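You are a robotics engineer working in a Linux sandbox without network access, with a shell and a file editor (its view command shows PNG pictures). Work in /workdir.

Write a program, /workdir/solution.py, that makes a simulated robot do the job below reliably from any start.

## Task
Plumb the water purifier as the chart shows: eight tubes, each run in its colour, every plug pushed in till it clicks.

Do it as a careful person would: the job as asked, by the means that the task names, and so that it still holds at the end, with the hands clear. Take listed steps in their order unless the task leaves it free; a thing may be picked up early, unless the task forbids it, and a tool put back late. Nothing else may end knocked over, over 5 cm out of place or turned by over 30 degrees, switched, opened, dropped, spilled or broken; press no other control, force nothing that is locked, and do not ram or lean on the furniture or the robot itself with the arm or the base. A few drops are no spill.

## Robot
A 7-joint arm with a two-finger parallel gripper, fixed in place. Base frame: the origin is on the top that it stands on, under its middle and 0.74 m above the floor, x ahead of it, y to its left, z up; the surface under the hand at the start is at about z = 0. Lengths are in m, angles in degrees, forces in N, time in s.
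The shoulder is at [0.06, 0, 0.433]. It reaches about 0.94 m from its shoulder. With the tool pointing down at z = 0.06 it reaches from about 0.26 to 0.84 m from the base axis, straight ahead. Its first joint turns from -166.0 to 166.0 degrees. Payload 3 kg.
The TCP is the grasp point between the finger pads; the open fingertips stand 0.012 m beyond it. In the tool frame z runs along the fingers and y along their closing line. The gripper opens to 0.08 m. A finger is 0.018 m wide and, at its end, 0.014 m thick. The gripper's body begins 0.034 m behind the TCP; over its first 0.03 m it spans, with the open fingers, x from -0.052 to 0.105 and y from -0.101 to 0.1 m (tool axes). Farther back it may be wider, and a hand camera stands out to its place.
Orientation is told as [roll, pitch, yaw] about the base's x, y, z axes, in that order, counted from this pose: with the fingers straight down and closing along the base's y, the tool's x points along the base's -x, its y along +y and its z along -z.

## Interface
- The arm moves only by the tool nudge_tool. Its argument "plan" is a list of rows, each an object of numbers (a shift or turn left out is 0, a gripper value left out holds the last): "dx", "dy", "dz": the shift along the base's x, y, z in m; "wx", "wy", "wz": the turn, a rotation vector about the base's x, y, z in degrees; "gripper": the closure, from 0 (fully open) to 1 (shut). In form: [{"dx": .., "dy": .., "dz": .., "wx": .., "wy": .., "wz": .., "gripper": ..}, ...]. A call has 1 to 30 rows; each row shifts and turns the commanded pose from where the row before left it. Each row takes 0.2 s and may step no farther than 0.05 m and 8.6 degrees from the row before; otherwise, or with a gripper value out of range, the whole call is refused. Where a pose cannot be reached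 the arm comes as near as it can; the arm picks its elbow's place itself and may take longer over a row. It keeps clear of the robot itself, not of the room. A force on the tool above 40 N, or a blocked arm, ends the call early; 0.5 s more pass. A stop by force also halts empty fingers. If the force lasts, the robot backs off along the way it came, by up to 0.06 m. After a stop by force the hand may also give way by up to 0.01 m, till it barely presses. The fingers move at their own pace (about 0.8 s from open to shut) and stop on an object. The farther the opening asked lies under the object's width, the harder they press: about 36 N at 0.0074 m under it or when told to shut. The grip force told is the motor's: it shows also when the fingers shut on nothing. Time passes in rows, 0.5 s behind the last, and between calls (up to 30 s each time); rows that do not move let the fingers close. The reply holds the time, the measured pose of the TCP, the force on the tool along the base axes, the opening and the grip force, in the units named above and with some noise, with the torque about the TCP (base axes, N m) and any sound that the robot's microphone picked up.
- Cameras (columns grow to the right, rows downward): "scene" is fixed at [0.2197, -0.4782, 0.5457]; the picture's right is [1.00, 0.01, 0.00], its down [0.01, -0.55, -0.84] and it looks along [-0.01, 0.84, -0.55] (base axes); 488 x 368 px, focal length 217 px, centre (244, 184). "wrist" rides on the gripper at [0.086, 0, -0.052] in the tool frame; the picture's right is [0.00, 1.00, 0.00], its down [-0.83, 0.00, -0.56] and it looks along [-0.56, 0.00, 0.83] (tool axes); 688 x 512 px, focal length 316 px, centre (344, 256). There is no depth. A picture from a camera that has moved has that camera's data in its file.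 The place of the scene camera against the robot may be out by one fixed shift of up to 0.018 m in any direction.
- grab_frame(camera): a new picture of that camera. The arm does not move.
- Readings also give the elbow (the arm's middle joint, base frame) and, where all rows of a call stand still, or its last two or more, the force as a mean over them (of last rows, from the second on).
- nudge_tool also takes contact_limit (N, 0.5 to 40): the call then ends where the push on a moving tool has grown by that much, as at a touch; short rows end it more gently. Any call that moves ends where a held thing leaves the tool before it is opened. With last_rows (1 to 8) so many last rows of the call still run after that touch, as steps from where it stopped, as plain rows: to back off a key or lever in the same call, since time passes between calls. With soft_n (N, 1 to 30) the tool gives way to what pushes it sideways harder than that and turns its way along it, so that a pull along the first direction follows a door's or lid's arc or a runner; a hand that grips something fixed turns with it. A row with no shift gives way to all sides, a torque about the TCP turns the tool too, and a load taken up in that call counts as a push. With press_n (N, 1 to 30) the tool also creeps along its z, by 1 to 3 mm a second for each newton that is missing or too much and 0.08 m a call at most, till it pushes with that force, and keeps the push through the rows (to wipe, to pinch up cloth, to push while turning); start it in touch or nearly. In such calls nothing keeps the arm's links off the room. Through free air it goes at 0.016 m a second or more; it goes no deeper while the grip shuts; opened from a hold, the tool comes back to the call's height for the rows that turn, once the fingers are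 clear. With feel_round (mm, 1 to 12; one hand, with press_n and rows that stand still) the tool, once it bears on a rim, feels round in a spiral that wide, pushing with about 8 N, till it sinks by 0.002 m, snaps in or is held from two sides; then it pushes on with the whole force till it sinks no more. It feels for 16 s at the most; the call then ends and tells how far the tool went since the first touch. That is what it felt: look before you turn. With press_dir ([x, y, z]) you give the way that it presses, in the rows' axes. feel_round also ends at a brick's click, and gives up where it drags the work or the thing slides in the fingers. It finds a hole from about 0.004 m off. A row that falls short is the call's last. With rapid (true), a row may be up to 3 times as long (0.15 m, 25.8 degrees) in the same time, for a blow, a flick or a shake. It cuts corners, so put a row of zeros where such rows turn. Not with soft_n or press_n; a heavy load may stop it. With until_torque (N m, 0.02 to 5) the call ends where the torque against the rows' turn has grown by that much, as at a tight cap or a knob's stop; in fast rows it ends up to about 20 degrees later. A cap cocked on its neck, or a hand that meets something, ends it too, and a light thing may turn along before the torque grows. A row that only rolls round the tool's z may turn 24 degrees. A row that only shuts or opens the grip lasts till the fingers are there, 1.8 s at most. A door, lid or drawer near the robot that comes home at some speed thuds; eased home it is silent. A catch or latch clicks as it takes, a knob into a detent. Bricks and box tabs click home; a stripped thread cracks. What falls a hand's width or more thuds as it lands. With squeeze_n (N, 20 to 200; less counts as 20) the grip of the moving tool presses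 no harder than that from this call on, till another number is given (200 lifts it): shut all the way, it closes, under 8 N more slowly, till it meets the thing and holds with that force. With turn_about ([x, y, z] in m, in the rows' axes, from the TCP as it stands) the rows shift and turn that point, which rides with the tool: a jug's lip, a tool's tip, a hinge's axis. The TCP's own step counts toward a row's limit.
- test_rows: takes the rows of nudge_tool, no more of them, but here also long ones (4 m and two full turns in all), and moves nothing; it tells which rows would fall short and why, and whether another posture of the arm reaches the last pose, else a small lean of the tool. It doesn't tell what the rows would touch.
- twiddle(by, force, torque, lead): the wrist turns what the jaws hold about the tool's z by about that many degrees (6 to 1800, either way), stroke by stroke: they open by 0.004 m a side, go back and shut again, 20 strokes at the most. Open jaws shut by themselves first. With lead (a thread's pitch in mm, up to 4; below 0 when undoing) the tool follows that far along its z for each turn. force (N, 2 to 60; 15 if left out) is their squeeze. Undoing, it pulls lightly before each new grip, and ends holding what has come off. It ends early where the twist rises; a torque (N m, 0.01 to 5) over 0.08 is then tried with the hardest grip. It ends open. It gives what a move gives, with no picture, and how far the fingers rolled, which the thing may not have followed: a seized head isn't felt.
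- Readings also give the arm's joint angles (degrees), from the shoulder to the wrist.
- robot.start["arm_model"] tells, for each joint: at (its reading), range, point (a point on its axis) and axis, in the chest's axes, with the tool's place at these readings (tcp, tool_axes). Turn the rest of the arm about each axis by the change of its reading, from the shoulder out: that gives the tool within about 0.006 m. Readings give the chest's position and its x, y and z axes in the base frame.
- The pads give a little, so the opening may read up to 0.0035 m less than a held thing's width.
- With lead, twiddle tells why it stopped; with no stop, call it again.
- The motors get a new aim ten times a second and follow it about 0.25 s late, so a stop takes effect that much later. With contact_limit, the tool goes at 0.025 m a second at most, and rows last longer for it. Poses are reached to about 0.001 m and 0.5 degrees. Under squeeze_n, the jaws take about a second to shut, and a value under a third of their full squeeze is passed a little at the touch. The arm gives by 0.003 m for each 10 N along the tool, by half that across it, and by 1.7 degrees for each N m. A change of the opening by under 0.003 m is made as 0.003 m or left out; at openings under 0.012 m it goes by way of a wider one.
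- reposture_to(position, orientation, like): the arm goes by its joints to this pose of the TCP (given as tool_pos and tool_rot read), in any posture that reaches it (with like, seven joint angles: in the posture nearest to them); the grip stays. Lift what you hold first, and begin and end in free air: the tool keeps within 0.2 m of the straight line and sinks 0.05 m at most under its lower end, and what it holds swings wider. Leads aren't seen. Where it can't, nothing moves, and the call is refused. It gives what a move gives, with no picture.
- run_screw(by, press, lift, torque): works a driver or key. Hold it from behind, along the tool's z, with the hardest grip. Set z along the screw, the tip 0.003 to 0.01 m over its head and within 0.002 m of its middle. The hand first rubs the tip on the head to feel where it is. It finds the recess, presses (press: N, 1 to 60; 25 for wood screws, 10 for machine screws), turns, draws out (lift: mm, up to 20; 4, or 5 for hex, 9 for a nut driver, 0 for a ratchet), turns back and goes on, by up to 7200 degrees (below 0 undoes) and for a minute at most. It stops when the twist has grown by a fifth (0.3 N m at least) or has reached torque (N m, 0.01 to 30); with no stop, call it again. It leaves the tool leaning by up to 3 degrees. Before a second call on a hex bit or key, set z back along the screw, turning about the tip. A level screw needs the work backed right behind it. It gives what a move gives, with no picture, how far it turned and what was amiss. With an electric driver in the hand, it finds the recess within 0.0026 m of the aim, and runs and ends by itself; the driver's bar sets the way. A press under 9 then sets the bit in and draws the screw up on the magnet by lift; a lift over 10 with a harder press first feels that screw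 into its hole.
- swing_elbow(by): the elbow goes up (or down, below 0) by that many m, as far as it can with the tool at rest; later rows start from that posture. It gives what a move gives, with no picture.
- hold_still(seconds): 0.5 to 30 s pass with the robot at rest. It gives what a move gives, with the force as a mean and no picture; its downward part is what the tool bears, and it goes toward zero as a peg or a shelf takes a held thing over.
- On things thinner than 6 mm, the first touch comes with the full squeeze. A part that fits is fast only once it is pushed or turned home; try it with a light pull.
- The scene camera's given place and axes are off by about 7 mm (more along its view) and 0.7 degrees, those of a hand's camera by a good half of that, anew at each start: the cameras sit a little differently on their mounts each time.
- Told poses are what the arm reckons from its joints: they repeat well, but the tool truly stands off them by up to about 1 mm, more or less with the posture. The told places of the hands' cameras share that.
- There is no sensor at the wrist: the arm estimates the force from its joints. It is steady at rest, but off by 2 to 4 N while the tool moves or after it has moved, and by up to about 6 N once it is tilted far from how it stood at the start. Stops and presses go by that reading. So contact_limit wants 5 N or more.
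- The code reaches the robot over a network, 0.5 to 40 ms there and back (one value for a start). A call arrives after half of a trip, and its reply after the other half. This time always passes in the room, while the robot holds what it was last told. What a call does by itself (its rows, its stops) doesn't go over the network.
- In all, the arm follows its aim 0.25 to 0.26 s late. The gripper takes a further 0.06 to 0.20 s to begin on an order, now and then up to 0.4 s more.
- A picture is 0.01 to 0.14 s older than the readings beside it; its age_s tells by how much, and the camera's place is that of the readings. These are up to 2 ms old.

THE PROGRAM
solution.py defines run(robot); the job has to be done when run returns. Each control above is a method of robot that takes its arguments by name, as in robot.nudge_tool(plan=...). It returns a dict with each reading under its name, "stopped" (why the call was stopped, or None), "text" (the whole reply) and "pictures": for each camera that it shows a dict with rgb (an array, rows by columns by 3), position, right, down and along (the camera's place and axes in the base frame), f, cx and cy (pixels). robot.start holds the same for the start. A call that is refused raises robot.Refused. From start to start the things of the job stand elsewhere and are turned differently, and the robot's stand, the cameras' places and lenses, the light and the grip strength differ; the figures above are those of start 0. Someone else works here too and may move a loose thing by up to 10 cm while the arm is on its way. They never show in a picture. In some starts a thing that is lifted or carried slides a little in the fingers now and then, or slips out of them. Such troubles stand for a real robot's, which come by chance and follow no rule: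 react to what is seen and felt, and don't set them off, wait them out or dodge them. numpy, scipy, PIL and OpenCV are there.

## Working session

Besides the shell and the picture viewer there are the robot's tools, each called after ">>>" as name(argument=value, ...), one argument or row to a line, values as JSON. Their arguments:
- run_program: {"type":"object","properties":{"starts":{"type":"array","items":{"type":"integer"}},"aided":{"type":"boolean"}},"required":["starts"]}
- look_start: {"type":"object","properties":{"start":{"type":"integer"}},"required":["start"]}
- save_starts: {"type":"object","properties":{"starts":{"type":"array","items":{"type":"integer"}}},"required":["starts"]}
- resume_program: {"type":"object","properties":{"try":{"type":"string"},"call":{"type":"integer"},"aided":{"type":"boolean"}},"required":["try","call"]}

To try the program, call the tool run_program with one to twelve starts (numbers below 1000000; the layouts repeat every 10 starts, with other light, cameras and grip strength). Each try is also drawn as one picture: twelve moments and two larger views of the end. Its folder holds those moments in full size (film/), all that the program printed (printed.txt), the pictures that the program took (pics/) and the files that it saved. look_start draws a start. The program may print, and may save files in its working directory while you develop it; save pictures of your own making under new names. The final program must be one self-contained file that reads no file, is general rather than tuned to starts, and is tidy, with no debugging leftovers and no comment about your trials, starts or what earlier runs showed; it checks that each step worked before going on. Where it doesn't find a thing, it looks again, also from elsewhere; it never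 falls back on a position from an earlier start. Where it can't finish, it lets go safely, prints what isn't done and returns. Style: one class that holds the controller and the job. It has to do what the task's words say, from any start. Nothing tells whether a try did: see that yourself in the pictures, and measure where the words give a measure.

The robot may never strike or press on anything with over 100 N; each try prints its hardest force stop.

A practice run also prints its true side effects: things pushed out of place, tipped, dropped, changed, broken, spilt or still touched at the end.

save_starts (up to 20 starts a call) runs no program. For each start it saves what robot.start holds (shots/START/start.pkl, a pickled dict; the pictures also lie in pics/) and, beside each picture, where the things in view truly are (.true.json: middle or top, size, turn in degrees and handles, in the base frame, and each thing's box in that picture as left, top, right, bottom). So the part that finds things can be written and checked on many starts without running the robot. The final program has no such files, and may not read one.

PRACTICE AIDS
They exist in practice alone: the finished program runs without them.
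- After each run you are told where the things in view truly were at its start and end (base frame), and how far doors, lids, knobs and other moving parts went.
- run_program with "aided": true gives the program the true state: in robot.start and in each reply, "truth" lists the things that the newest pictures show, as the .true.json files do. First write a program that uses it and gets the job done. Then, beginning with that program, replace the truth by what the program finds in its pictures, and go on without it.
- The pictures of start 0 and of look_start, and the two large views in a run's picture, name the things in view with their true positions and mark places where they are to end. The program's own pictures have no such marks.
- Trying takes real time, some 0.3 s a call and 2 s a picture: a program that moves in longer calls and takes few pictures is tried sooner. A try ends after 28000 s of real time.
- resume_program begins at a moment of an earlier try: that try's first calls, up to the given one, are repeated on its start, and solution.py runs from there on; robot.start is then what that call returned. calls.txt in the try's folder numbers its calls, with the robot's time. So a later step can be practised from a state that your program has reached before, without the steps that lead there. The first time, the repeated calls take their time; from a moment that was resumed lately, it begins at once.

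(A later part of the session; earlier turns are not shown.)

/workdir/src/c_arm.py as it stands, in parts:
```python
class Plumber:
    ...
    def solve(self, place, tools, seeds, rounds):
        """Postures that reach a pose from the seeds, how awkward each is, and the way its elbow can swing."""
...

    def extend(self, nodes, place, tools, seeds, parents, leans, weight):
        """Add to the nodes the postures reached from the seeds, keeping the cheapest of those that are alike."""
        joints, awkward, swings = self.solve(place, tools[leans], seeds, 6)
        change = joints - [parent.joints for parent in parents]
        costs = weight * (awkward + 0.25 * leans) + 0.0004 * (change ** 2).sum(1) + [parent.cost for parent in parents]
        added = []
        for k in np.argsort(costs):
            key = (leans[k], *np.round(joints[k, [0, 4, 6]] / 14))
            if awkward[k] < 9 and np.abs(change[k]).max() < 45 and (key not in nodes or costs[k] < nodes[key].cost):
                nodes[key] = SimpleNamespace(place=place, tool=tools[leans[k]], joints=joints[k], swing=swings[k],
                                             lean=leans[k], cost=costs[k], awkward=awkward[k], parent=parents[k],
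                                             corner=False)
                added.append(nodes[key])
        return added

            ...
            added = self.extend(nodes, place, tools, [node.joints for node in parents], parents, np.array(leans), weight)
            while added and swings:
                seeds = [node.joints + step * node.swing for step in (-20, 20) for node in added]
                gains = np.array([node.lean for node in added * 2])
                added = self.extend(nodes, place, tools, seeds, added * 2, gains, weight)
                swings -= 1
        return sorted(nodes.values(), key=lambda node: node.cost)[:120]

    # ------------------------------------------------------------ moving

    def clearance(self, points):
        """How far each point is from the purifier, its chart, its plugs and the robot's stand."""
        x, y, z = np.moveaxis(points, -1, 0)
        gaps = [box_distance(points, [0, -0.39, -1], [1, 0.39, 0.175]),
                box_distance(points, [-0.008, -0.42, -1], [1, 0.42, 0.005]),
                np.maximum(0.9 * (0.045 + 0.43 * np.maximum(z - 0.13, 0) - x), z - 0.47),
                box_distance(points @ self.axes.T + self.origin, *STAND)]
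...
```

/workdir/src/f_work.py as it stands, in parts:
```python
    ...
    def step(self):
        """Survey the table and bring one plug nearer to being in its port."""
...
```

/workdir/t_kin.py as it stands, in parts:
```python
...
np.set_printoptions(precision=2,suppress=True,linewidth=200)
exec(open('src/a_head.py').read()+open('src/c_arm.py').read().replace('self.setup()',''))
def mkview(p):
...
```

```bash
cd /workdir; cat src/d_survey.py src/e_plan.py src/f_work.py src/z_dev.py
```

```text
    # ------------------------------------------------------------ surveying the table

    def look_down(self):
        """A view of the table with its pixels classified, less those of the hand and the stand."""
        view = self.look()
        return self.classified(view, self.place, self.tool, self.last["grip_width"])

    def classified(self, view, place, tool, opening):
        height, width = view.grey.shape
        pixels = np.stack(np.meshgrid(np.arange(width), np.arange(height)), -1).astype(float)
        hidden = np.zeros((height, width), np.uint8)
        outline = np.array([(-0.002, 0.014), (0.016, 0.014), (-0.002, -0.012), (0.008, -0.034), (0.042, -0.034)])
        for side in (-1, 1):
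            corners = np.array([(x, side * (opening / 2 + y), z) for x in (-0.011, 0.011) for y, z in outline])
            cv2.fillConvexPoly(hidden, cv2.convexHull(project(view, place + corners @ tool.T).astype(np.int32)), 1)
        for z in np.linspace(*STAND[:, 2], 3):
            if view.origin[2] > z:
                flat = (at_height(view, pixels, z) @ self.axes.T + self.origin)[..., :2]
                hidden |= ((flat > STAND[0, :2]) & (flat < STAND[1, :2])).all(-1)
        if self.table_colour is None:
            x, y, _ = np.moveaxis(at_height(view, pixels, 0), -1, 0)
            self.table_colour = np.median(view.rgb[(x < -0.02) & (x > -0.25) & (np.abs(y) < 0.4) & (hidden == 0)], 0)
        return classify(view, self.table_colour, hidden > 0)

    def survey(self):
        """Look over the table; return the views and all plugs, each with its mate and its tube's course."""
        self.rise()
        self.set_fingers(OPEN)
        views = []
        for number, y in enumerate(np.linspace(0.36, -0.36, 7) * np.copysign(1, self.place[1])):
            y += self.random.uniform(-0.025, 0.025)
            choices = [(-0.14, y, 0.21, -35), (-0.11, y, 0.21, -22), (-0.11, 0.85 * y, 0.21, -22),
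                       (-0.09, y, 0.18, -22), (-0.09, 0.7 * y, 0.18, -22)]
            if any(self.travel(np.array(choice[:3]), aim(0, choice[3])) for choice in choices[1 - number % 2:]):
                views.append(self.look_down())
        for port in sorted(self.plugged):
            near = sorted(views, key=lambda view: np.linalg.norm(view.origin - port_place(port)))[:3]
            if any(find_ring(view, port_place(port), 0.002) is not None for view in near):
                self.note('open again', port)
                self.plugged.remove(port)
        seated = []
        for colour, *ports in CHART:
            ends = [new_plug(colour, np.r_[port_place(port) - SHOULDER * X, 0, 0], 1, port)
                    for port in ports if port in self.plugged]
            if len(ends) == 2:
                ends[0].mate, ends[1].mate = ends[::-1]
            seated += ends
        found = seated + find_plugs(views, seated, self.random)
        plugs = []
        for colour in COLOURS:
            count = sum(run[0] == colour for run in CHART)
            plugs += pair_up(views, [plug for plug in found if plug.colour == colour][:2 * count + 2], count)
        return views, plugs

    def rise(self):
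        """Lift the hand clear of the tubes and off the purifier."""
        if self.place[2] < 0.1:
            back = np.clip(self.place[0] + 0.06, 0, 0.04)
            self.nudge((-back / 2, 0, 0.02))
            self.nudge((-back / 2, 0, 0.11 - self.place[2]))

    # ------------------------------------------------------------ choosing what to do

    def choose(self, plugs):
        """The plug to deal with next and its port; the open end of a begun run comes first."""
        options = []
        for colour, *ports in CHART:
            for plug in plugs:
                if plug.port in ports and not self.plugged >= set(ports):
                    mate = plug.mate or hidden_mate(plug)
                    options.append((self.misfortune(mate, "any") - 8, mate, sum(ports) - plug.port))
        for colour in COLOURS:
            runs = sorted((sorted(run[1:]) for run in CHART if run[0] == colour and not self.plugged & set(run)), key=sum)
            tubes = [(plug, plug.mate or hidden_mate(plug)) for plug in plugs if plug.colour == colour and plug.port is None
                     and (not plug.mate or (plug.mate.port is None and plug.centre[1] > plug.mate.centre[1]))]
            tubes.sort(key=lambda tube: -tube[0].centre[1] - tube[1].centre[1])
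            for tube, ports in zip(tubes, runs):
                for (plug, mate), port in zip((tube, tube[::-1]), ports):
                    haul = port_place(port)[1] - plug.centre[1]
                    crosses = (port_place(port)[1] - mate.centre[1]) * (plug.centre[1] - mate.centre[1]) < 0
                    grasps = self.plug_grasps(plugs, plug)
                    cost = (grasps[0].cost if grasps else 3) + 2 * crosses - 4 * abs(haul) + self.misfortune(plug, "any")
                    options.append((cost, plug, port))
        if not options:
            raise Trouble("no loose plug is in sight")
        return min(options, key=lambda option: option[0])[1:]

    def misfortune(self, plug, kind):
        """How often a kind of step has failed on a plug lying about there."""
        return sum(kind in (tried, "any") and np.linalg.norm(centre - plug.centre) < 0.015
                   for centre, tried in self.setbacks)

    def plug_grasps(self, plugs, plug):
        """Grasps from which the plug can go straight into a port, the best first."""
        if plug.likeness < 0.6 or abs(plug.pose[4]) > 25:
            return []
        own, stations = chain(plug)
        others = np.vstack([clutter(plugs, plug), own[stations > 0.06]])
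        near, behind = curtains(others, plug.centre - 0.015 * plug.axis), np.vstack([others, own])
        pitch = plug.pose[4] * ramp(plug.centre[2], 0.0085, 0.012)
        grasps = []
        for skew, tilt in product((0, 10, -10, 20, -20, 30, -30), (0, -3, -6, 3)):
            tool = aim(plug.pose[3] + skew, TILT + pitch + tilt)
            middle = plug.centre - turn(Z, plug.pose[3] + skew) @ turn(Y, -pitch) @ (GOOD_GRIP[:3] + 0.015 * -X)
            middle = middle - 0.015 * plug.axis
            middle[2] = max(middle[2], 0.001 + np.abs(tool[2]) @ [0.009, 0, 0.012])
            room = min(self.hand_clearance(middle, tool, 0.03) - 0.002, camera_gap(behind, middle, tool) + 0.001)
            if room < 0:
                continue
            slack = 0.0075 / np.cos(np.radians(skew)) + 0.01 * abs(np.tan(np.radians(skew)))
            for left, right in product((0.002, 0.004, 0.008), repeat=2):
                place, opening = middle + tool[:, 1] * (left - right) / 2, 2 * slack + left + right
                space = finger_gap(near, place, tool, opening)
                if space > -0.0005:
                    cost = (cramped(space) + cramped(left) + cramped(right) + cramped(room + 0.002)
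                            + (skew / 25) ** 2 + (tilt / 6) ** 2 + 30 * abs(left - right))
                    grasps.append(SimpleNamespace(place=place, tool=tool, opening=opening, cost=cost, width=0.015))
        return sorted(grasps, key=lambda grasp: grasp.cost)

    def loose_grasps(self, plugs, plug):
        """Grasps on the plug or its tube that are good enough for moving it, the best first."""
        own, stations = chain(plug)
        rest = clutter(plugs, plug)
        spots = [(0.008, plug.centre - 0.008 * plug.axis, plug.axis, 0.015)] if plug.likeness > 0.55 else []
        spots += [(COLLET + k * TUBE_STEP, plug.course[k], plug.course[k - 1] - plug.course[k + 1], 0.0064)
                  for k in range(2, 22)]
        grasps = []
        for station, point, along, width in spots:
            others = np.vstack([rest, own[(np.abs(stations - station) > 0.045)]])
            near, behind = curtains(others, point), np.vstack([others, own])
            for facing, skew, tilt in product((0, 180), (0, 25, -25), (0, 15, -15)):
                yaw = wrapped(bearing(along) + facing + skew)
                tool = aim(yaw, tilt)
                place = np.r_[point[:2], max(point[2] + 0.005, 0.0007 + np.abs(tool[2]) @ [0.009, 0, 0.012])]
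                slack = width + 0.02 * abs(np.tan(np.radians(skew)))
                room = min(self.hand_clearance(place, tool, 0.03) - 0.004, camera_gap(behind, place, tool))
                for play in (0.003, 0.007) if room > 0 else ():
                    space = finger_gap(near, place, tool, slack + 2 * play)
                    cost = (cramped(space) + cramped(play) + (skew / 30) ** 2 + abs(tilt) / 40 + (yaw / 150) ** 2
                            + 15 * station + self.random.uniform(0, 0.1 + self.misfortune(plug, "move")))
                    grasps.append(SimpleNamespace(place=place, tool=tool, opening=slack + 2 * play, cost=cost,
                                                  width=width, station=station))
        return sorted(grasps, key=lambda grasp: grasp.cost)

    def free_spots(self, plugs, plug, port):
        """Places and bearings in which the plug would be easy to take for its port, the best first."""
        others = clutter(plugs, plug)
        if plug.mate:
            others = np.vstack([others, chain(plug.mate)[0][:20]])
        anchor = plug.course[-1] if plug.mate and plug.mate.port is not None else None
        spots = []
        for x, y, yaw in grid(np.arange(-0.17, -0.06, 0.02), np.arange(-0.42, 0.43, 0.015), [0, 20, -20]):
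            centre, axis, tool = np.array([x, y, 0.0075]), direction(yaw, 0), aim(yaw, TILT)
            if abs(y - plug.centre[1]) > 0.2 or (anchor is not None and np.linalg.norm(centre - anchor) > 0.24):
                continue
            place = centre - turn(Z, yaw) @ GOOD_GRIP[:3]
            if self.hand_clearance(place, tool, 0.03) < 0.015:
                continue
            space = finger_gap(curtains(others, place), place, tool, 0.03)
            under = np.min(cdist(centre + np.outer([-0.04, 0, 0.018], axis), others[:, :3]) - others[:, 3], initial=1)
            cost = (3 * cramped(space / 3) + 2 * cramped((under - 0.007) / 2) + 0.3 * abs(yaw) / 20
                    + 3 * np.linalg.norm(centre - plug.centre) + 2 * abs(y - port_place(port)[1]) + 5 * abs(x + 0.12))
            spots.append((cost, centre, yaw))
        return sorted(spots, key=lambda spot: spot[0])

    # ------------------------------------------------------------ taking and laying down

    def reachable(self, grasps):
        """The first of the grasps that the arm can get to, with the route to the pose over it."""
        tried = []
        for grasp in grasps:
            if len(tried) < 12 and not any(np.abs(grasp.tool - other.tool).max() < 0.02
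                                           and np.abs(grasp.place - other.place).max() < 0.01 for other in tried):
                tried.append(grasp)
                steps = self.way_to(grasp.place + HOVER * Z, grasp.tool)
                down = steps and self.route([(grasp.place, grasp.tool)], steps[-1][:3])
                if down:
                    yield grasp, steps, down[-1][:3]

    def close_on(self, grasp):
        """Come down round the thing from above and grip it."""
        self.set_fingers(grasp.opening)
        self.settle(np.r_[grasp.place[:2], grasp.place[2] + 0.03], grasp.tool, 0.0007)
        self.slide_to(grasp.place, step=0.005, contact_limit=7)
        self.note('down', ((self.place - grasp.place) * 1000).round(1), bool(self.last['stopped']))
        if self.place[2] > grasp.place[2] + 0.003:
            raise Trouble("something was under the hand")
        self.set_fingers(0)
        if not grasp.width - 0.0036 < self.last["grip_width"] < grasp.width + 0.001:
            raise Trouble(f"the fingers closed to {self.last['grip_width']} m")

    def pick(self, views, plugs, plug):
        """Take a plug for plugging in; returns its pose in the hand, or None if it cannot be taken so."""
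        grasp, steps, _ = next(self.reachable(self.plug_grasps(plugs, plug)), (None, None, None))
        if not grasp:
            return None
        self.follow(steps)
        close = self.look_down()
        views = sorted(seeing(views, plug.centre), key=lambda view: np.linalg.norm(view.origin - plug.centre))[:3]
        seen = fit_plug([close, close] + views, plug.colour, plug.pose, [0.0015, 0.0015, 0.001, 3, 5], self.random, 10)
        likeness = plug_likeness([close], plug.colour, seen.pose[None])[0]
        self.note('relook', plug.pose, ((seen.pose - plug.pose) * [1000, 1000, 1000, 1, 1]).round(1), round(likeness, 2))
        if likeness < 0.35:
            raise Trouble("the plug is not where it was")
        plug.pose, plug.centre, plug.axis = seen.pose, seen.centre, seen.axis
        grasp, steps, _ = next(self.reachable(self.plug_grasps(plugs, plug)), (None, None, None))
        if not grasp:
            return None
        if np.linalg.norm(rotation_between(self.tool, grasp.tool)) > 25:
            self.follow(steps)
        self.note('grasp', round(grasp.cost, 2), round(grasp.opening, 4), 'skew', round(wrapped(bearing(-grasp.tool[:, 0]) - plug.pose[3])), 'tilt', round(np.degrees(np.arccos(-grasp.tool[2, 2]))))
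        self.close_on(grasp)
        centre, axis = (plug.centre - self.place) @ self.hand, plug.axis @ self.hand
        return np.array([np.hypot(*centre[:2]), 0, centre[2], 0, np.degrees(np.arcsin(axis[2]))])

    def relocate(self, plugs, plug, port):
        """Move a plug that cannot be taken as it lies to a free spot."""
        spots = self.free_spots(plugs, plug, port)
        for grasp, steps, bottom in self.reachable(self.loose_grasps(plugs, plug)):
            for (_, centre, yaw), share in product(spots[:12:3], (1, 0.5)):
                spin = share * wrapped(yaw - plug.pose[3])
                start_yaw = bearing(-grasp.tool[:, 0])
                poses = [(grasp.place + 0.045 * Z, grasp.tool)]
                place = centre + turn(Z, spin) @ (grasp.place - plug.centre)
                place[2] = 0.02
                tool = turn(Z, spin) @ grasp.tool
                poses += [(np.r_[place[:2], poses[0][0][2]], tool), (place, tool)]
                route = self.route(poses, bottom)
                if route and min(self.hand_clearance(step[0], step[1], 0.03) for step in route) > 0.003:
                    self.note('relocate', plug.pose, 'at', round(grasp.station, 3), round(start_yaw), round(grasp.cost, 2), 'to', centre, round(spin))
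                    self.follow(steps)
                    self.close_on(grasp)
                    self.carry(route)
                    self.set_fingers(0.028)
                    return
        raise Trouble("no way was found to move the plug")

    def let_go(self):
        """Lay down whatever is in the hand, away from the face, and open the fingers."""
        if 0.002 < self.last["grip_width"] and self.last["finger_force"] > 5 and self.place[2] > 0.03:
            self.nudge((-np.clip(self.place[0] + 0.11, 0, 0.09), 0, 0), contact_limit=10)
            self.nudge((0, 0, 0.025 - self.place[2]), contact_limit=7)
        self.set_fingers(max(self.last["grip_width"], 0.026))

    # ------------------------------------------------------------ plugging in

    def pose_for(self, grip, tip, roll):
        """The tool pose that puts the held plug's tip at a place, square to the face."""
        hand = turn(X, roll) @ turn(Y, grip[4]) @ turn(Z, -grip[3])
        return tip - hand @ (grip[:3] + TIP * direction(*grip[3:])), hand @ aim(0, TILT)

    def tip(self, grip):
        return self.place + self.hand @ (grip[:3] + TIP * direction(*grip[3:]))

    def bring(self, grip, port):
        """Carry the held plug to its port; returns the roll about its axis with which the arm reaches it."""
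        for roll in (0, 8, -8, 15, -15, 20, -20):
            place, tool = self.pose_for(grip, port_place(port) + SHOWING, roll)
            lifted = np.r_[min(self.place[0], -0.07), self.place[1], CARRY]
            poses = [(self.place + 0.03 * Z, self.tool), (lifted, self.tool),
                     (np.r_[-0.11, place[1], CARRY], tool), (place + [-0.01, 0, 0.02], tool), (place, tool)]
            steps = self.route(poses)
            if steps and self.route([(place + 0.035 * X, tool)], steps[-1][:3]):
                self.carry(steps)
                return roll
        raise Trouble("the port is out of reach")

    def sight(self, grip, port, roll):
        """Hold the plug before the port's dark hole and measure both: (grip, the hole's place)."""
        hole = port_place(port)
        for _ in range(3):
            self.settle(*self.pose_for(grip, hole + SHOWING, roll), 0.0008)
            view = self.look()
            shift, rims = port_shift(view, port)
            seen, (collet, *band, shoulder) = find_grip(view, self.place, self.hand, grip)
            self.note('sight', (shift * 1000).round(1), np.round(rims, 1), (seen * [1000, 1000, 1000, 1, 1]).round(1), np.round([collet, *band, shoulder], 1), 'diff', ((seen - grip) * [1000, 1000, 1000, 1, 1]).round(1))
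            self.keep('sight', (view, self.place, self.hand, grip, port))
            if sum(rims) > 0.7:
                hole = port_place(port) + shift
            if collet < 0.4:
                raise Trouble("the plug does not show in the hand")
            moved = np.linalg.norm(self.tip(seen) - self.tip(grip))
            grip = seen
            if shoulder > 0.6 and moved < 0.004:
                break
        return grip, hole

    def enter(self, grip, hole, roll):
        """Feel the tip into the hole, trying round its measured place; True once it is in."""
        for dy, dz in ((0, 0), (0, 1.2), (0, -1.2), (1.2, 0), (-1.2, 0)):
            self.settle(*self.pose_for(grip, hole + np.array([-3, dy, dz]) / 1000, roll))
            self.nudge(0.012 * X, step=0.001, contact_limit=6)
            depth = self.tip(grip)[0] - hole[0]
            self.note('enter', dy, dz, round(depth * 1000, 1), self.force.round(1))
            if depth > 0.0045:
                return True
            self.nudge(-(depth + 0.004) * X)
        return False

    def push_home(self, grip, hole):
        """Push the plug on until it clicks."""
        left = hole[0] + TIP - SHOULDER - self.tip(grip)[0]
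        self.nudge((left + 0.009) * X, step=0.001, rest=2)
        clicked = "snap" in self.last["text"]
        self.note('push', clicked, round((self.tip(grip)[0] - hole[0]) * 1000, 1), self.force.round(1), bool(self.last['stopped']))
        self.nudge(max(-0.008, min(0, self.force[0] / 2700)) * X)
        return clicked

    def plug_in(self, grip, port):
        roll = self.bring(grip, port)
        for _ in range(2):
            grip, hole = self.sight(grip, port, roll)
            if self.enter(grip, hole, roll):
                break
        else:
            raise Trouble("the plug did not find the hole")
        clicked = self.push_home(grip, hole)
        for _ in range(2):
            if clicked:
                break
            self.set_fingers(0.024)
            grip = GOOD_GRIP + [0.001, 0, 0, 0, -3]
            self.settle(*self.pose_for(grip, hole + 0.011 * X, roll), 0.0007)
            self.set_fingers(0)
            clicked = self.push_home(grip, hole)
        if not clicked:
            raise Trouble("the plug did not click")
        self.plugged.add(port)
        self.set_fingers(0.026)

    # ------------------------------------------------------------ the job

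    def step(self):
        """Survey the table and bring one plug nearer to being in its port."""
        views, plugs = self.survey()
        self.keep('survey', (views, plugs))
        if len(self.plugged) == len(PORTS):
            return True
        plug, port = self.choose(plugs)
        self.note('==', plug.colour, '->', port, 'found', len(plugs), 'cert', round(plug.certainty), 'like', round(plug.likeness, 2))
        centre, kind = plug.centre, "pick"
        try:
            sure = plug.mate.port is None or plug.certainty > 8 if plug.mate else True
            grip = self.pick(views, plugs, plug) if sure and self.misfortune(plug, kind) < 2 else None
            if grip is None:
                kind = "move"
                self.relocate(plugs, plug, port)
            else:
                self.plug_in(grip, port)
        except Trouble as trouble:
            self.note('TROUBLE', trouble)
            self.setbacks.append((centre, kind))
            self.let_go()
        return False

    def work(self):
        self.spot_purifier()
        self.take_side()
        self.calibrate()
        for _ in range(STEPS):
            if self.step():
                break

    def note(self, *a):
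        if a[0] == '==': a += ('t', self.last['t'], 'call', self.robot.n)
        print(*a, file=LOG, flush=True)

    def keep(self, name, data):
        import pickle
        def slim(v): return SimpleNamespace(n=self.robot.pics[tuple(v.told_origin)], **{k: (None if k == 'rgb' else x) for k, x in vars(v).items() if k not in ('maps', 'grey')})
        if name == 'survey': data = ([slim(v) for v in data[0]], data[1])
        else: data = (slim(data[0]),) + tuple(data[1:])
        pickle.dump((data, dict(origin=self.origin, axes=self.axes, mount=self.mount, side=self.side, plugged=self.plugged, table_colour=self.table_colour, setbacks=self.setbacks, last={k: v for k, v in self.last.items() if k != 'pictures'})), open(f'{name}_{self.robot.n:04d}.pkl', 'wb'))


LOG, TR = open('log.txt', 'w'), open('trace.txt', 'w')


class Counter:
    def __init__(s, r): s.r = r; s.n = 0; s.start = r.start; s.Refused = r.Refused; s.pics = {}
    def __getattr__(s, k):
        def f(**a):
            s.n += 1
            try: r = getattr(s.r, k)(**a)
            except s.Refused as e:
                print('refused', s.n, np.round(a.get('like', 0)), np.round(a.get('position', 0), 3), np.round(a.get('orientation', 0)), file=LOG, flush=True); raise
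            if 'tool_pos' in r: print(s.n, k, {x: (len(y), y[0]) if x == 'plan' else y for x, y in a.items()}, '=>', [l for l in r['text'].split('\n') if not l.startswith(('chest', 'elbow', 'wrist_t'))], file=TR, flush=True)
            else: s.pics[tuple(r['pictures'][a['camera']]['position'])] = s.n
            return r
        return f


def run(robot):
    import time
    np.set_printoptions(precision=3, suppress=True, linewidth=200)
    P = Plumber(Counter(robot))
    try: P.work()
    except Exception:
        import traceback; traceback.print_exc(file=LOG); LOG.flush(); print('CRASH')
    print('END', len(P.plugged), P.last['t'], round(time.process_time()))
```

```bash
cd /workdir; cat src/b_see.py; cat dv.py fake.py src/z_exp.py
```

```text
# ---------------------------------------------------------------- plugs and tubes

def ramp(value, start, end):
    return np.clip((value - start) / (end - start), 0, 1)


def classify(view, table_colour, hidden):
    """Add maps to the view that tell how much each pixel is table, white or a tube's colour."""
    rgb = cv2.GaussianBlur((view.rgb / table_colour * [0.82, 1, 0.84]).astype(np.float32), (0, 0), 0.6)
    level = rgb.mean(-1)
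    redder, bluer = ((rgb[..., k] - rgb[..., 1]) / (level + 0.1) for k in (0, 2))
    maps = {"red": ramp(redder, 0.15, 0.55) * ramp(bluer, -0.45, -0.3),
            "yellow": ramp(bluer, -0.22, -0.5) * ramp(redder, -0.04, 0.08) * ramp(redder, 0.65, 0.5),
            "blue": ramp(bluer, 0.05, 0.35) * ramp(redder, 0.05, -0.05)}
    plain = np.clip(1 - sum(maps.values()), 0, 1)
    green = plain * ramp(redder, -0.04, -0.11) * ramp(bluer, -0.02, -0.09)
    light = level * (cv2.blur(green, (41, 41)) + 0.03) / (cv2.blur(level * green, (41, 41)) + 0.025)
    maps["black"] = (plain - green) * ramp(light, 1.1, 0.75) + 0.5 * green * ramp(light, 0.6, 0.4)
    maps["white"] = (plain - green) * ramp(light, 0.9, 1.4)
    maps["table"] = green
    view.maps = {name: np.where(hidden, np.nan, image).astype(np.float32) for name, image in maps.items()}
    return view


def plug_pattern():
    """Sample points of a plug's looks: along, across and up in m, then the weights of white and colour."""
    rows = []

    def add(stations, radius, shares, white, colour):
        for station, share in product(stations, shares):
            rows.append((station, radius * share, radius * np.sqrt(max(0, 1 - share ** 2)), white, colour))

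    add((13, 17, 20.5), 4, (-0.6, 0, 0.6), 1, 0)
    add((4.5, 0, -4.5, -9), 7.5, (-0.8, -0.4, 0, 0.4, 0.8), 1, 0)
    add((-12.5, -14.5), 7.5, (-0.7, -0.3, 0.3, 0.7), -1, 1.5)
    add((-18,), 7.5, (-0.7, -0.3, 0.3, 0.7), 2, -1)
    add((-24.5,), 6, (-0.6, 0, 0.6), -1, 1.5)
    add((-31, -36), 3.2, (0,), -1, 2)
    add((14, 19), 6.5, (-1, 1), -1.5, 0)
    add((3, -6, -18), 9.5, (-1, 1), -1, 0)
    add((28,), 2, (-1, 1), -1, 0)
    pattern = np.array(rows) * [0.001, 0.001, 0.001, 1, 1]
    pattern[:, 3:] /= np.maximum(pattern[:, 3:], 0).sum()
    return pattern


PATTERN = plug_pattern()


def direction(yaw, pitch):
    yaw, pitch = np.radians(yaw), np.radians(pitch)
    return np.stack([np.cos(yaw) * np.cos(pitch), np.sin(yaw) * np.cos(pitch), np.sin(pitch)], -1)


def plug_likeness(views, colour, poses):
    """How well a plug fits the views at each pose (x, y, z, yaw, pitch): 1 at best."""
    centres, axes = poses[:, :3], direction(poses[:, 3], poses[:, 4])
    total, count = np.zeros(len(poses)), np.full(len(poses), 1e-6)
    for view in views:
        across = unit(np.cross(view.origin - centres, axes))
        frames = np.stack([axes, across, np.cross(axes, across)], 1)
        points = centres[:, None] + PATTERN[:, :3] @ frames
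        fit = (sample(view, view.maps["white"], points) * PATTERN[:, 3]
               + sample(view, view.maps[colour], points) * PATTERN[:, 4])
        total += np.nansum(fit, 1)
        count += np.isfinite(fit) @ np.maximum(PATTERN[:, 3:], 0).sum(1)
    return total / np.maximum(count, 0.9)


def seeing(views, point):
    """The views in which a point shows."""
    return [view for view in views if np.isfinite(sample(view, view.maps["table"], point[None])[0])]


def new_plug(colour, pose, likeness, port=None):
    return SimpleNamespace(colour=colour, pose=pose, centre=pose[:3], axis=direction(*pose[3:]),
                           likeness=likeness, port=port, mate=None, course=None, certainty=0)


def fit_plug(views, colour, pose, spread, random, rounds=7):
    """The plug that fits the views best near a pose, found by a shrinking random search."""
    for share in np.geomspace(1, 0.15, rounds):
        poses = pose + random.normal(size=(60, 5)) * spread * share
        poses[0] = pose
        lowest = 0.0072 + 0.012 * np.abs(np.sin(np.radians(poses[:, 4])))
        poses[:, 2] = np.maximum(poses[:, 2], lowest)
        likeness = plug_likeness(views, colour, poses)
        merit = likeness - 1.0 * (poses[:, 2] - 0.0072)
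        pose = poses[np.argsort(-merit)[:6]].mean(0)
    return new_plug(colour, pose, plug_likeness(views, colour, pose[None])[0])


def plug_hints(view):
    """Rough poses of plugs in one view, each with its likeness and colour."""
    white = cv2.GaussianBlur(np.nan_to_num(view.maps["white"]), (0, 0), 3)
    white += 1e-4 * cv2.GaussianBlur(white, (0, 0), 3)
    rows, cols = np.nonzero((white == cv2.dilate(white, np.ones((7, 7)))) & (white > 0.5))
    spots = at_height(view, np.c_[cols, rows].astype(float), 0.0075)
    in_front = (spots[:, 0] < -0.004) | ((np.abs(spots[:, 1]) > 0.42) & (spots[:, 0] < 0.1))
    hints = []
    for spot in spots[in_front & (np.linalg.norm(spots[:, :2] - view.origin[:2], axis=1) < 0.4)]:
        trials = grid(np.arange(0, 360, 15), [-0.003, 0.002, 0.006], [0])
        poses = np.c_[spot + direction(trials[:, 0], trials[:, 2]) * trials[:, 1:2], trials[:, ::2]]
        for colour in COLOURS:
            likeness = plug_likeness([view], colour, poses)
            hints.append((likeness.max(), colour, poses[likeness.argmax()], view))
        hints[-4:] = [max(hints[-4:], key=lambda hint: hint[0])]
    return [hint for hint in hints if hint[0] > 0.4]


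def spine(plug):
    """Points along the axis of a plug's body."""
    return plug.centre + np.outer(np.linspace(-0.022, 0.006, 8), plug.axis)


def gap(points, others):
    return cdist(points, others).min()


def same_plug(views, plug, other):
    """Whether two finds overlap, in space or in most of the views."""
    apart = [gap(*(unit(spine(p) - view.origin) for p in (plug, other))) * np.linalg.norm(plug.centre - view.origin)
             for view in views]
    return gap(spine(plug), spine(other)) < 0.008 or np.mean(apart) < 0.006


def find_plugs(views, seated, random):
    """All loose plugs that the views show."""
    plugs = []
    hints = sorted((hint for view in views for hint in plug_hints(view)), key=lambda hint: -hint[0])
    for _, colour, pose, view in hints:
        ray = unit(pose[:3] - view.origin)
        if any(np.linalg.norm(np.cross(plug.centre - view.origin, ray)) < 0.009 for plug in plugs + seated):
            continue
        watchers = seeing(views, pose[:3])
        trials = grid(np.arange(0, 0.055, 0.003), [-30, -15, 0, 15, 30], [0])
        poses = np.c_[pose[:3] + trials[:, :1] * ray / ray[2], np.full(len(trials), pose[3]), trials[:, 1]]
        pose = poses[(plug_likeness(watchers, colour, poses) - trials[:, 0] - 0.001 * np.abs(trials[:, 1])).argmax()]
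        plug = fit_plug(watchers, colour, pose, [0.002, 0.002, 0.002, 7, 7], random)
        if plug.likeness > 0.5 and not any(same_plug(watchers, plug, other) for other in plugs + seated):
            plugs.append(plug)
    return plugs


def tube_misfit(views, colour, points):
    """How unlike the middle of a tube of this colour each point looks: 0 at best, about 2 on bare table."""
    total, count = np.full(len(points), 0.08), np.full(len(points), 0.1)
    for view in views:
        if ("trail", colour) not in view.maps:
            maps = view.maps
            likeness = 0.88 * maps[colour] + 0.25 * np.clip(1 - maps["table"] - maps[colour], 0, 1)
            maps["trail", colour] = -np.log(0.12 + cv2.GaussianBlur(likeness, (0, 0), 2.5))
        misfit = sample(view, view.maps["trail", colour], points)
        total += np.nan_to_num(misfit)
        count += np.isfinite(misfit)
    return total / count


def trace(views, plug, steps):
    """Likely courses of a plug's tube over so many steps: their points and their costs."""
    bends = grid([-34, -27, -20, -14, -9, -4, 0, 4, 9, 14, 20, 27, 34], [-9, 0, 9], [0])[:, :2]
    paths = (plug.centre - COLLET * plug.axis)[None, None]
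    angles = np.array([[plug.pose[3] + 180, -plug.pose[4]]])
    costs, last_bend = np.zeros(1), np.zeros((1, 2))
    views = [view for view in views if np.linalg.norm(view.origin[:2] - plug.centre[:2]) < 0.5]
    for step in range(steps):
        parent, bend = np.divmod(np.arange(len(costs) * len(bends)), len(bends))
        bend = bends[bend]
        heading = angles[parent] + bend
        points = paths[parent, -1] + TUBE_STEP * direction(*heading.T)
        points[:, 2] = np.maximum(points[:, 2], 0.003)
        heading[:, 1] = np.degrees(np.arcsin((points[:, 2] - paths[parent, -1, 2]) / (1.0001 * TUBE_STEP)))
        jerk = (bend - last_bend[parent]) ** 2 @ [0.002, 0.001] if step > 1 else 0
        total = (costs[parent] + tube_misfit(views, plug.colour, points) + 2 * points[:, 2]
                 + bend ** 2 @ [0.0008, 0.0003] + jerk)
        order = np.argsort(total)[:2000]
        cells = np.c_[points[order] / [0.003, 0.003, 0.005], heading[order, 0] / 12].round().astype(np.int64)
        keep = order[np.sort(np.unique(cells @ [1 << 36, 1 << 24, 1 << 12, 1], return_index=True)[1])[:300]]
        paths = np.concatenate([paths[parent[keep]], points[keep, None]], 1)
        angles, costs, last_bend = heading[keep], total[keep], bend[keep]
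    return paths, costs


def join(one, other):
    """The best way to join two half courses into one tube: its cost and its points."""
    (paths, costs), (other_paths, other_costs) = one, other
    ends, other_ends = paths[:, -1, None], other_paths[None, :, -1]
    ahead, other_ahead = unit(ends - paths[:, -2, None]), unit(other_ends - other_paths[None, :, -2])
    step, way = other_ends - ends, unit(ahead - other_ahead)
    along = (step * way).sum(-1)
    aside = (step ** 2).sum(-1) - along ** 2
    kink = np.degrees(np.arccos(np.clip(-(ahead * other_ahead).sum(-1), -1, 1)))
    total = (costs[:, None] + other_costs + (along / 0.005) ** 2 + aside / 0.003 ** 2
             + (np.maximum(kink - 25, 0) / 10) ** 2)
    first, second = np.unravel_index(total.argmin(), total.shape)
    return total.min(), np.vstack([paths[first], other_paths[second, -2::-1]])


def matchings(ends):
    """Every way to pair the ends off; an end may also stay single."""
    if not ends:
        yield []
        return
    for mate in ends:
        for rest in matchings([end for end in ends[1:] if end != mate]):
            yield [(ends[0], mate)] + rest


def pair_up(views, plugs, count):
    """Sort plugs of one colour into at most count tubes.

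    Each plug that belongs to a tube gets its mate (None if that is hidden), the tube's course
    and, as certainty, how much worse any pairing without that mate would fit the views.
    """
    halves = [trace(views, plug, TUBE_STEPS // 2) for plug in plugs]
    joins = {}
    for i, j in combinations(range(len(plugs)), 2):
        ports = {plugs[i].port, plugs[j].port}
        settled = any(plug.mate for plug in (plugs[i], plugs[j]))
        if plugs[i].mate is plugs[j] or (None in ports and not settled):
            joins[i, j] = join(halves[i], halves[j])
    options = []
    for matching in matchings(list(range(len(plugs)))):
        pairs = [(i, j) for i, j in matching if i != j]
        singles = [plugs[i] for i, j in matching if i == j]
        if len(pairs) <= count and all(pair in joins for pair in pairs) and not any(p.mate for p in singles):
            shared = sum(np.maximum((cdist(joins[a][1], joins[b][1]).min(1) < 0.0045).sum() - 3, 0)
                         for a, b in combinations(pairs, 2))
            cost = sum(joins[pair][0] for pair in pairs) + shared + sum(28 * p.likeness for p in singles)
            options.append((cost, pairs))
    best, pairs = min(options)
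    for i, j in pairs:
        certainty = min([cost for cost, others in options if (i, j) not in others], default=np.inf) - best
        for plug, mate, course in ((plugs[i], plugs[j], joins[i, j][1]), (plugs[j], plugs[i], joins[i, j][1][::-1])):
            plug.mate, plug.course, plug.certainty, plug.cost = mate, course, certainty, joins[i, j][0]
    singles = sorted((plug for plug in plugs if not plug.mate), key=lambda plug: -plug.likeness)
    for plug in singles[:count - len(pairs)]:
        paths, costs = trace(views, plug, TUBE_STEPS)
        plug.course = paths[costs.argmin()]
    return [plug for plug in plugs if plug.course is not None]


# ---------------------------------------------------------------- the plug in the hand

def spokes_at(degrees):
    """Directions round the x axis, counted from straight up."""
    return np.outer(np.sin(np.radians(degrees)), Y) + np.outer(np.cos(np.radians(degrees)), Z)


def fit_edges(view, images, outline, values, prior, spread, reach):
    """Adjust values till each part of an outline lies on rising edges of its image.

    Also tells, for each part, the share of its points that do.
    """
    for width in (reach, reach / 2):
        offsets = np.linspace(-width, width, 25)
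        parts = outline(values)
        rise = np.gradient(np.vstack([sample(view, image, points[:, None] + offsets[:, None] * rising[:, None])
                                      for image, (points, rising) in zip(images, parts)]), offsets, axis=1)
        points, rising = np.concatenate(parts, 1)
        peak, good = subsample_peak(rise)
        good &= np.nan_to_num(rise).max(1) > 150
        found = project(view, points + np.interp(peak, np.arange(25), offsets)[:, None] * rising)
        normals = unit(project(view, points + 0.001 * rising) - project(view, points))

        def misfit(trial):
            errors = ((project(view, np.concatenate(outline(trial), 1)[0]) - found) * normals).sum(1)
            return np.r_[errors * good, np.repeat((trial - prior) / spread, 9) / 4]

        fit = least_squares(misfit, values, loss="soft_l1", f_scale=0.5, x_scale=spread)
        values = fit.x
    fits = good & (np.abs(fit.fun[:len(good)]) < 0.9)
    return values, [part.mean() for part in np.split(fits, np.cumsum([len(part[0]) for part in parts])[:-1])]


def paleness(view):
    """An image that is high on white and low on black and on every colour."""
    return np.sqrt(cv2.GaussianBlur(view.rgb.min(-1).astype(np.float32), (0, 0), 0.8)) / 5


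def port_shift(view, port):
    """How far from its expected place a port is seen, going by its rim and those of its neighbours."""
    top, whole = spokes_at(np.linspace(-35, 35, 17)), spokes_at(np.arange(0, 360, 12))
    rims = [(port, top)] + [(k, whole) for k in (port - 1, port + 1) if 0 <= k < len(PORTS)]
    shift, shares = fit_edges(view, [paleness(view)] * 3,
                              lambda shift: [(port_place(k) + shift + RING * spokes, spokes) for k, spokes in rims],
                              np.zeros(3), np.zeros(3), np.full(3, 0.0015), 0.0025)
    return shift, shares


def held_outline(grip):
    """Edges of a held plug seen from behind, in the hand's axes: collet, band and shoulder."""
    axes = turn(Z, grip[3]) @ turn(Y, -grip[4])
    parts = []
    for station, radius, end, count, sign in ((-COLLET, 0.00585, 110, 31, 1), (-0.016, 0.0075, 50, 9, -1),
                                              (-0.011, 0.0075, 50, 9, 1), (SHOULDER, 0.0075, 45, 21, -1)):
        spokes = spokes_at(np.linspace(-end, end, count)) @ axes.T
        parts.append((grip[:3] + station * axes[:, 0] + radius * spokes, sign * spokes))
    return parts


def find_grip(view, place, hand, expected):
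    """The pose of the held plug in the hand's axes, and the shares of its edges that fit."""
    view = SimpleNamespace(**{**vars(view), "origin": (view.origin - place) @ hand, "axes": hand.T @ view.axes})
    pale, rgb = paleness(view), cv2.GaussianBlur(view.rgb.astype(np.float32), (0, 0), 0.6) / 80
    spokes = spokes_at(np.linspace(-110, 110, 23))
    start = expected[:3] - COLLET * direction(*expected[3:])
    centres = start + grid(np.arange(-9, 10, 3), [-0.8, -0.4, 0, 0.4, 0.8], np.arange(-9, 9, 0.3)) / 1000
    inner, outer = (np.stack([sample(view, rgb[..., k], centres[:, None] + radius * spokes, 0) for k in range(3)], -1)
                    for radius in (0.0052, 0.0068))
    colours = np.median(inner, 1, keepdims=True)
    inner, outer = (np.minimum(np.linalg.norm(seen - colours, axis=-1), 0.5).mean(1) for seen in (inner, outer))
    best = (outer - 2 * inner - 5 * np.linalg.norm(centres - start, axis=1)).argmax()
    unlike = np.linalg.norm(rgb - colours[best], axis=-1)

    def contrast(grip):
        return sum(np.minimum(sample(view, pale, points + 0.0003 * rising, 0)
                              - sample(view, pale, points - 0.0003 * rising, 0), 0.25).mean()
                   for points, rising in held_outline(grip)[1:])

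    grip = max((np.r_[centres[best] + COLLET * direction(0, pitch), 0, pitch] for pitch in np.arange(-12, 20, 0.5)),
               key=contrast)
    return fit_edges(view, [unlike, pale, pale, pale], held_outline, grip, np.r_[expected[0], 0, grip[2:]],
                     np.array([0.003, 0.0007, 0.004, 0.7, 5]), 0.0008)


# ---------------------------------------------------------------- room for the hand

def chain(plug):
    """Balls (x, y, z, radius) that fill a plug and its tube, and how far behind its middle each one lies."""
    stations = np.array([-0.018, -0.012, -0.002, 0.003, 0.008, 0.013, 0.018])
    balls = np.c_[plug.centre - np.outer(stations, plug.axis), np.where(stations < -0.01, 0.004, 0.0075)]
    tube = np.vstack([plug.course, (plug.course[1:] + plug.course[:-1]) / 2])
    along = np.r_[np.arange(len(plug.course)), np.arange(len(plug.course) - 1) + 0.5]
    return np.vstack([balls, np.c_[tube, np.full(len(tube), 0.0032)]]), np.r_[stations, COLLET + TUBE_STEP * along]


def clutter(plugs, plug):
    """Balls that fill everything on the table but a plug and its tube."""
    return np.vstack([np.zeros((0, 4))] + [chain(other)[0][:7 if other is plug.mate else None]
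                                           for other in plugs if other is not plug])


def curtains(balls, place):
    """The balls near a place and copies of them below, since a hand that comes down must pass them."""
    balls = balls[np.linalg.norm(balls[:, :2] - place[:2], axis=1) < 0.05]
    return np.vstack([balls[balls[:, 2] > drop] - [0, 0, drop, 0] for drop in np.arange(0, 0.08, 0.006)])


def ball_gap(balls, place, tool, low, high):
    """The least gap between balls and a box that is given in the tool frame."""
    return np.min(box_distance((balls[:, :3] - place) @ tool, low, high) - balls[:, 3], initial=0.02)


def finger_gap(balls, place, tool, opening):
    """The least gap between balls and the fingers, with the space between the fingers."""
    return min(ball_gap(balls, place, tool, [-0.009, -half, -0.05], [0.009, half, end])
               for half, end in ((opening / 2 + 0.014, 0.012), (opening / 2 + 0.018, -0.002)))


def camera_gap(balls, place, tool):
    """The least gap between the camera and balls, which give way until they lie on something."""
    low = np.c_[balls[:, :2], np.minimum(balls[:, 2], balls[:, 3] + 0.005), balls[:, 3]]
    return ball_gap(low, place, tool, [0.076, -0.014, -0.06], [0.092, 0.014, -0.035])


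def cramped(space):
    """Cost of a gap: none from 6 mm on, 1 at a touch."""
    return np.maximum(0, 1 - space / 0.006) ** 2


def hidden_mate(plug):
    """A stand-in for a plug that does not show, at the far end of its mate's tube."""
    axis = unit(plug.course[-1] - plug.course[-3])
    mate = new_plug(plug.colour, np.r_[plug.course[-1] + COLLET * axis, bearing(axis), 0], 0)
    mate.mate, mate.course = plug, plug.course[::-1]
    return mate
import sys,pickle,glob,json,numpy as np,time,os
np.set_printoptions(precision=3,suppress=True,linewidth=220)
for f in sorted(glob.glob('/workdir/src/[a-m]_*.py')): exec(compile(open(f).read(),f,'exec')) if os.path.basename(f)<'c' else None
exec(compile(''.join(open(f).read() for f in sorted(glob.glob('/workdir/src/[c-m]_*.py'))),'cls','exec'))
def pic(run,n):
    d=glob.glob('/workdir/runs/'+run)[0]; p=json.load(open(f'{d}/pics/{n:03d}_wrist.json')); p['rgb']=cv2.imread(f'{d}/pics/{n:03d}_wrist.png')[...,::-1].copy(); return p
def mk(i=0): return Plumber(SimpleNamespace(start=pickle.load(open(f'/workdir/shots/{i}/start.pkl','rb'))))
Plumber.note=lambda s,*a:print(*a)
def rd(f):
    d=os.path.dirname(f); data,st=pickle.load(open(f,'rb')); P=mk(int(d.split('start')[-1])%10); P.__dict__.update(st); n=int(f[-8:-4])
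    fs=glob.glob(d+'/pics/*_wrist.json'); pos=np.array([json.load(open(x))['position'] for x in fs]); num=np.array([int(x.split('/')[-1].split('_')[0]) for x in fs])
    V=data[0] if isinstance(data[0],list) else [data[0]]
    for v in V:
        x=fs[(np.linalg.norm(pos-v.told_origin,axis=1)+1e-9*abs(num-n*1.13)).argmin()][:-4]+'png'
        v.rgb=cv2.imread(x)[...,::-1].copy(); v.grey=cv2.cvtColor(v.rgb,cv2.COLOR_RGB2GRAY).astype(np.float32)
    return P,data
def tool_of(P,v):
    R=v.told_axes@np.c_[Y,unit(np.array([-.83,0,-.56])),unit(SIGHT)].T
    return (v.told_origin-R@CAMERA-P.origin)@P.axes, P.axes.T@R
def tile(ims,c,f='v/a.png'):
    ims=list(ims)
    while len(ims)%c: ims.append(ims[0]*0)
    cv2.imwrite('/workdir/'+f,np.vstack([np.hstack(ims[i:i+c]) for i in range(0,len(ims),c)]))
def at_call(P,d,n):
    import ast
    for l in open(glob.glob('/workdir/runs/'+d)[0]+'/trace.txt'):
        if int(l.split()[0])<=n: last=l
    D={x.split(':')[0]:x.split(':',1)[1] for x in ast.literal_eval(last.split('=>')[1].strip()) if ':' in x}
    P.last={k:ast.literal_eval(D[k].strip()) for k in ('tool_pos','tool_rot','joint angles','force','grip_width')}
from dv import *
import dv
LAY={0:(-45,.40,.41),1:(0,.40,.31),2:(-45,.35,.46),3:(-45,.40,.31),4:(-45,.4,.41),5:(45,.40,-.39),6:(-45,.40,.31),7:(-45,.4,.41),8:(-45,.35,.46),9:(0,.40,.11)}
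class Fake:
    class Refused(Exception): pass
    def __init__(s,i,lay=None):
        s.start=pickle.load(open(f'/workdir/shots/{i}/start.pkl','rb')); s.K=Plumber(s); s.q=s.K.joints; s.p=s.K.place; s.R=s.K.tool; s.n=0
        y,d,c=lay or LAY[i]; s.A=turn(Z,y); s.o=s.A@[d,c,0]; s.T=Plumber(s); s.T.axes,s.T.origin=s.A,s.o; s.minclear=1; s.log=[]
    def rep(s):
        t,R,_,_=s.K.forward(s.q[None]); s.n+=1; s.tp,s.tR=t[0],R[0]
        return {'stopped':None,'text':'','tool_pos':t[0],'tool_rot':Rotation.from_matrix(R[0]@DOWN).as_euler('xyz',degrees=True),'joint angles':s.q,'force':[0,0,0],'t':s.n}
    def mv(s,q):
        t,R,_,_=s.K.forward(s.q+(q-s.q)*np.linspace(0,1,6)[:,None])
        c=min(s.T.hand_clearance((a-s.o)@s.A,s.A.T@r,.04) for a,r in zip(t,R)); s.minclear=min(s.minclear,c); s.q=q
    def nudge_tool(s,plan,**k):
        for r in plan:
            s.p=s.p+[r.get(a,0) for a in('dx','dy','dz')]; s.R=turn(np.array([r.get(a,0) for a in('wx','wy','wz')]),1)@s.R
            s.mv(s.K.solve(s.p,s.R,[s.q],10)[0][0])
        return s.rep()
    def reposture_to(s,position,orientation,like):
        s.p=np.array(position); s.R=Rotation.from_euler('xyz',orientation,degrees=True).as_matrix()@DOWN; s.mv(np.array(like)); s.log.append(like); return s.rep()
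    def grab_frame(s,camera):
        R=s.tR; return {'pictures':{'wrist':dict(rgb=np.zeros((8,8,3),np.uint8),f=316.,cx=344,cy=256,position=s.tp+R@CAMERA,right=R@Y,down=R@unit(np.array([-.83,0,-.56])),along=R@unit(SIGHT))}}
def setup(i,lay=None,k0=6):
    F=Fake(i,lay); P=Plumber(F)
    dv.find_row=lambda v:(3,F.o+F.A@port_place(k0),bearing(F.A[:,0]))
    def fr(view,e,reach):
        T=(port_place(np.arange(16))@F.A.T+F.o-P.origin)@P.axes; j=np.linalg.norm(T-e,axis=1).argmin(); uv=project(view,T[j])
        return T[j] if np.linalg.norm(T[j]-e)<reach and 20<uv[0]<668 and 20<uv[1]<340 else None
    dv.find_ring=fr
    return F,P
if __name__=='__main__':
  for i,lay in [(i,None) for i in (0,1,2,3,5,6,9)]+[(5,(45,.4,-.31)),(5,(0,.4,-.31)),(5,(45,.35,-.46)),(9,(0,.35,.21))]:
    for k0 in (4,11):
        F,P=setup(i,lay,k0); t=time.time(); L=[]; lk=P.look; P.look=lambda:(L.append(1),lk())[1]
        try:
            P.spot_purifier(); P.take_side(); P.calibrate(); n=len(L); V=P.survey_views(np.linspace(.36,-.36,5))
            print(i,lay,k0,'cal views',n,'surv',len(V),'calls',F.n,'clear %.3f'%F.minclear,'err',np.linalg.norm(P.origin-F.o).round(4),'%.1fs'%(time.time()-t))
        except Trouble as e: print(i,lay,k0,e)

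def run(robot):
    import pickle
    np.set_printoptions(precision=3, suppress=True, linewidth=200)
    P = Plumber(robot); P.axes = turn(Z, 45); P.origin = P.axes @ [0.4, -0.39, 0]; P.side = -1
    home = P.place, P.tool, P.joints; out = []; rng = np.random.default_rng(1)
    while len(out) < 220:
        p = rng.uniform([-.17, .1, .05], [-.05, .42, .22]); R = aim(rng.uniform(-40, 60), rng.uniform(-25, 25))
        if P.hand_clearance(p, R, .08) < .03: continue
        q, c = P.solve(p, R, P.joints + rng.normal(size=(12, 7)) * 15, 30)
        ok = np.nonzero(c < 6)[0]
        if not len(ok) or np.linalg.norm(p - P.place) > .15: continue
        k = rng.choice(ok); q0 = P.joints; p0 = P.place
        if P.strays(q[k]) > .05: continue
        r = P.reposture(p, R, q[k]); out.append((r, q0, q[k], p0, p, R, P.joints))
    pickle.dump(out, open('rep.pkl', 'wb')); print(sum(o[0] for o in out))
```

```bash
cd /workdir; python3 - <<'E'
s=open('src/c_arm.py').read()
a=s.index('    def extend(self'); b=s.index('    # ------------------------------------------------------------ moving')
s=s[:a]+'''    def extend(self, steps, place, tools, seeds, parents, leans, weight):
        """Add the steps that the seeds lead to, keeping the cheapest of those with like postures."""
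        joints, awkward, swings = self.solve(place, tools[leans], seeds, 6)
        change = joints - [parent.joints for parent in parents]
        costs = weight * (awkward + 0.25 * leans) + 0.0004 * (change ** 2).sum(1) + [step.cost for step in parents]
        added = {}
        for k in np.argsort(costs):
            key = (leans[k], *np.round(joints[k, [0, 4, 6]] / 14))
            if awkward[k] < 9 and np.abs(change[k]).max() < 45 and (key not in steps or costs[k] < steps[key].cost):
                steps[key] = added[key] = SimpleNamespace(
                    place=place, tool=tools[leans[k]], joints=joints[k], swing=swings[k], lean=leans[k],
                    cost=costs[k], parent=parents[k])
        return list(added.values())

    def steps_to(self, place, tools, before, swings, weight):
        """The ways to reach a place from the steps before, with any of the tools and so many elbow swings."""
        steps = {}
        moves = [(step, lean) for step in before for lean in range(len(tools)) if abs(lean - step.lean) <= 1]
        added, leans = [step for step, _ in moves], np.array([lean for _, lean in moves])
        seeds = [step.joints for step in added]
        for _ in range(swings + 1):
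            if added:
                added = 2 * self.extend(steps, place, tools, seeds, added, leans, weight)
                leans = np.array([step.lean for step in added])
                seeds = [step.joints + (20 if 2 * k < len(added) else -20) * step.swing for k, step in enumerate(added)]
                weight = min(weight, 0.3)
        return sorted(steps.values(), key=lambda step: step.cost)[:120]

'''+s[b:]
open('src/c_arm.py','w').write(s)
E
grep -n "weight" src/c_arm.py
```

```text
94:    def extend(self, steps, place, tools, seeds, parents, leans, weight):
98:        costs = weight * (awkward + 0.25 * leans) + 0.0004 * (change ** 2).sum(1) + [step.cost for step in parents]
108:    def steps_to(self, place, tools, before, swings, weight):
116:                added = 2 * self.extend(steps, place, tools, seeds, added, leans, weight)
119:                weight = min(weight, 0.3)
```

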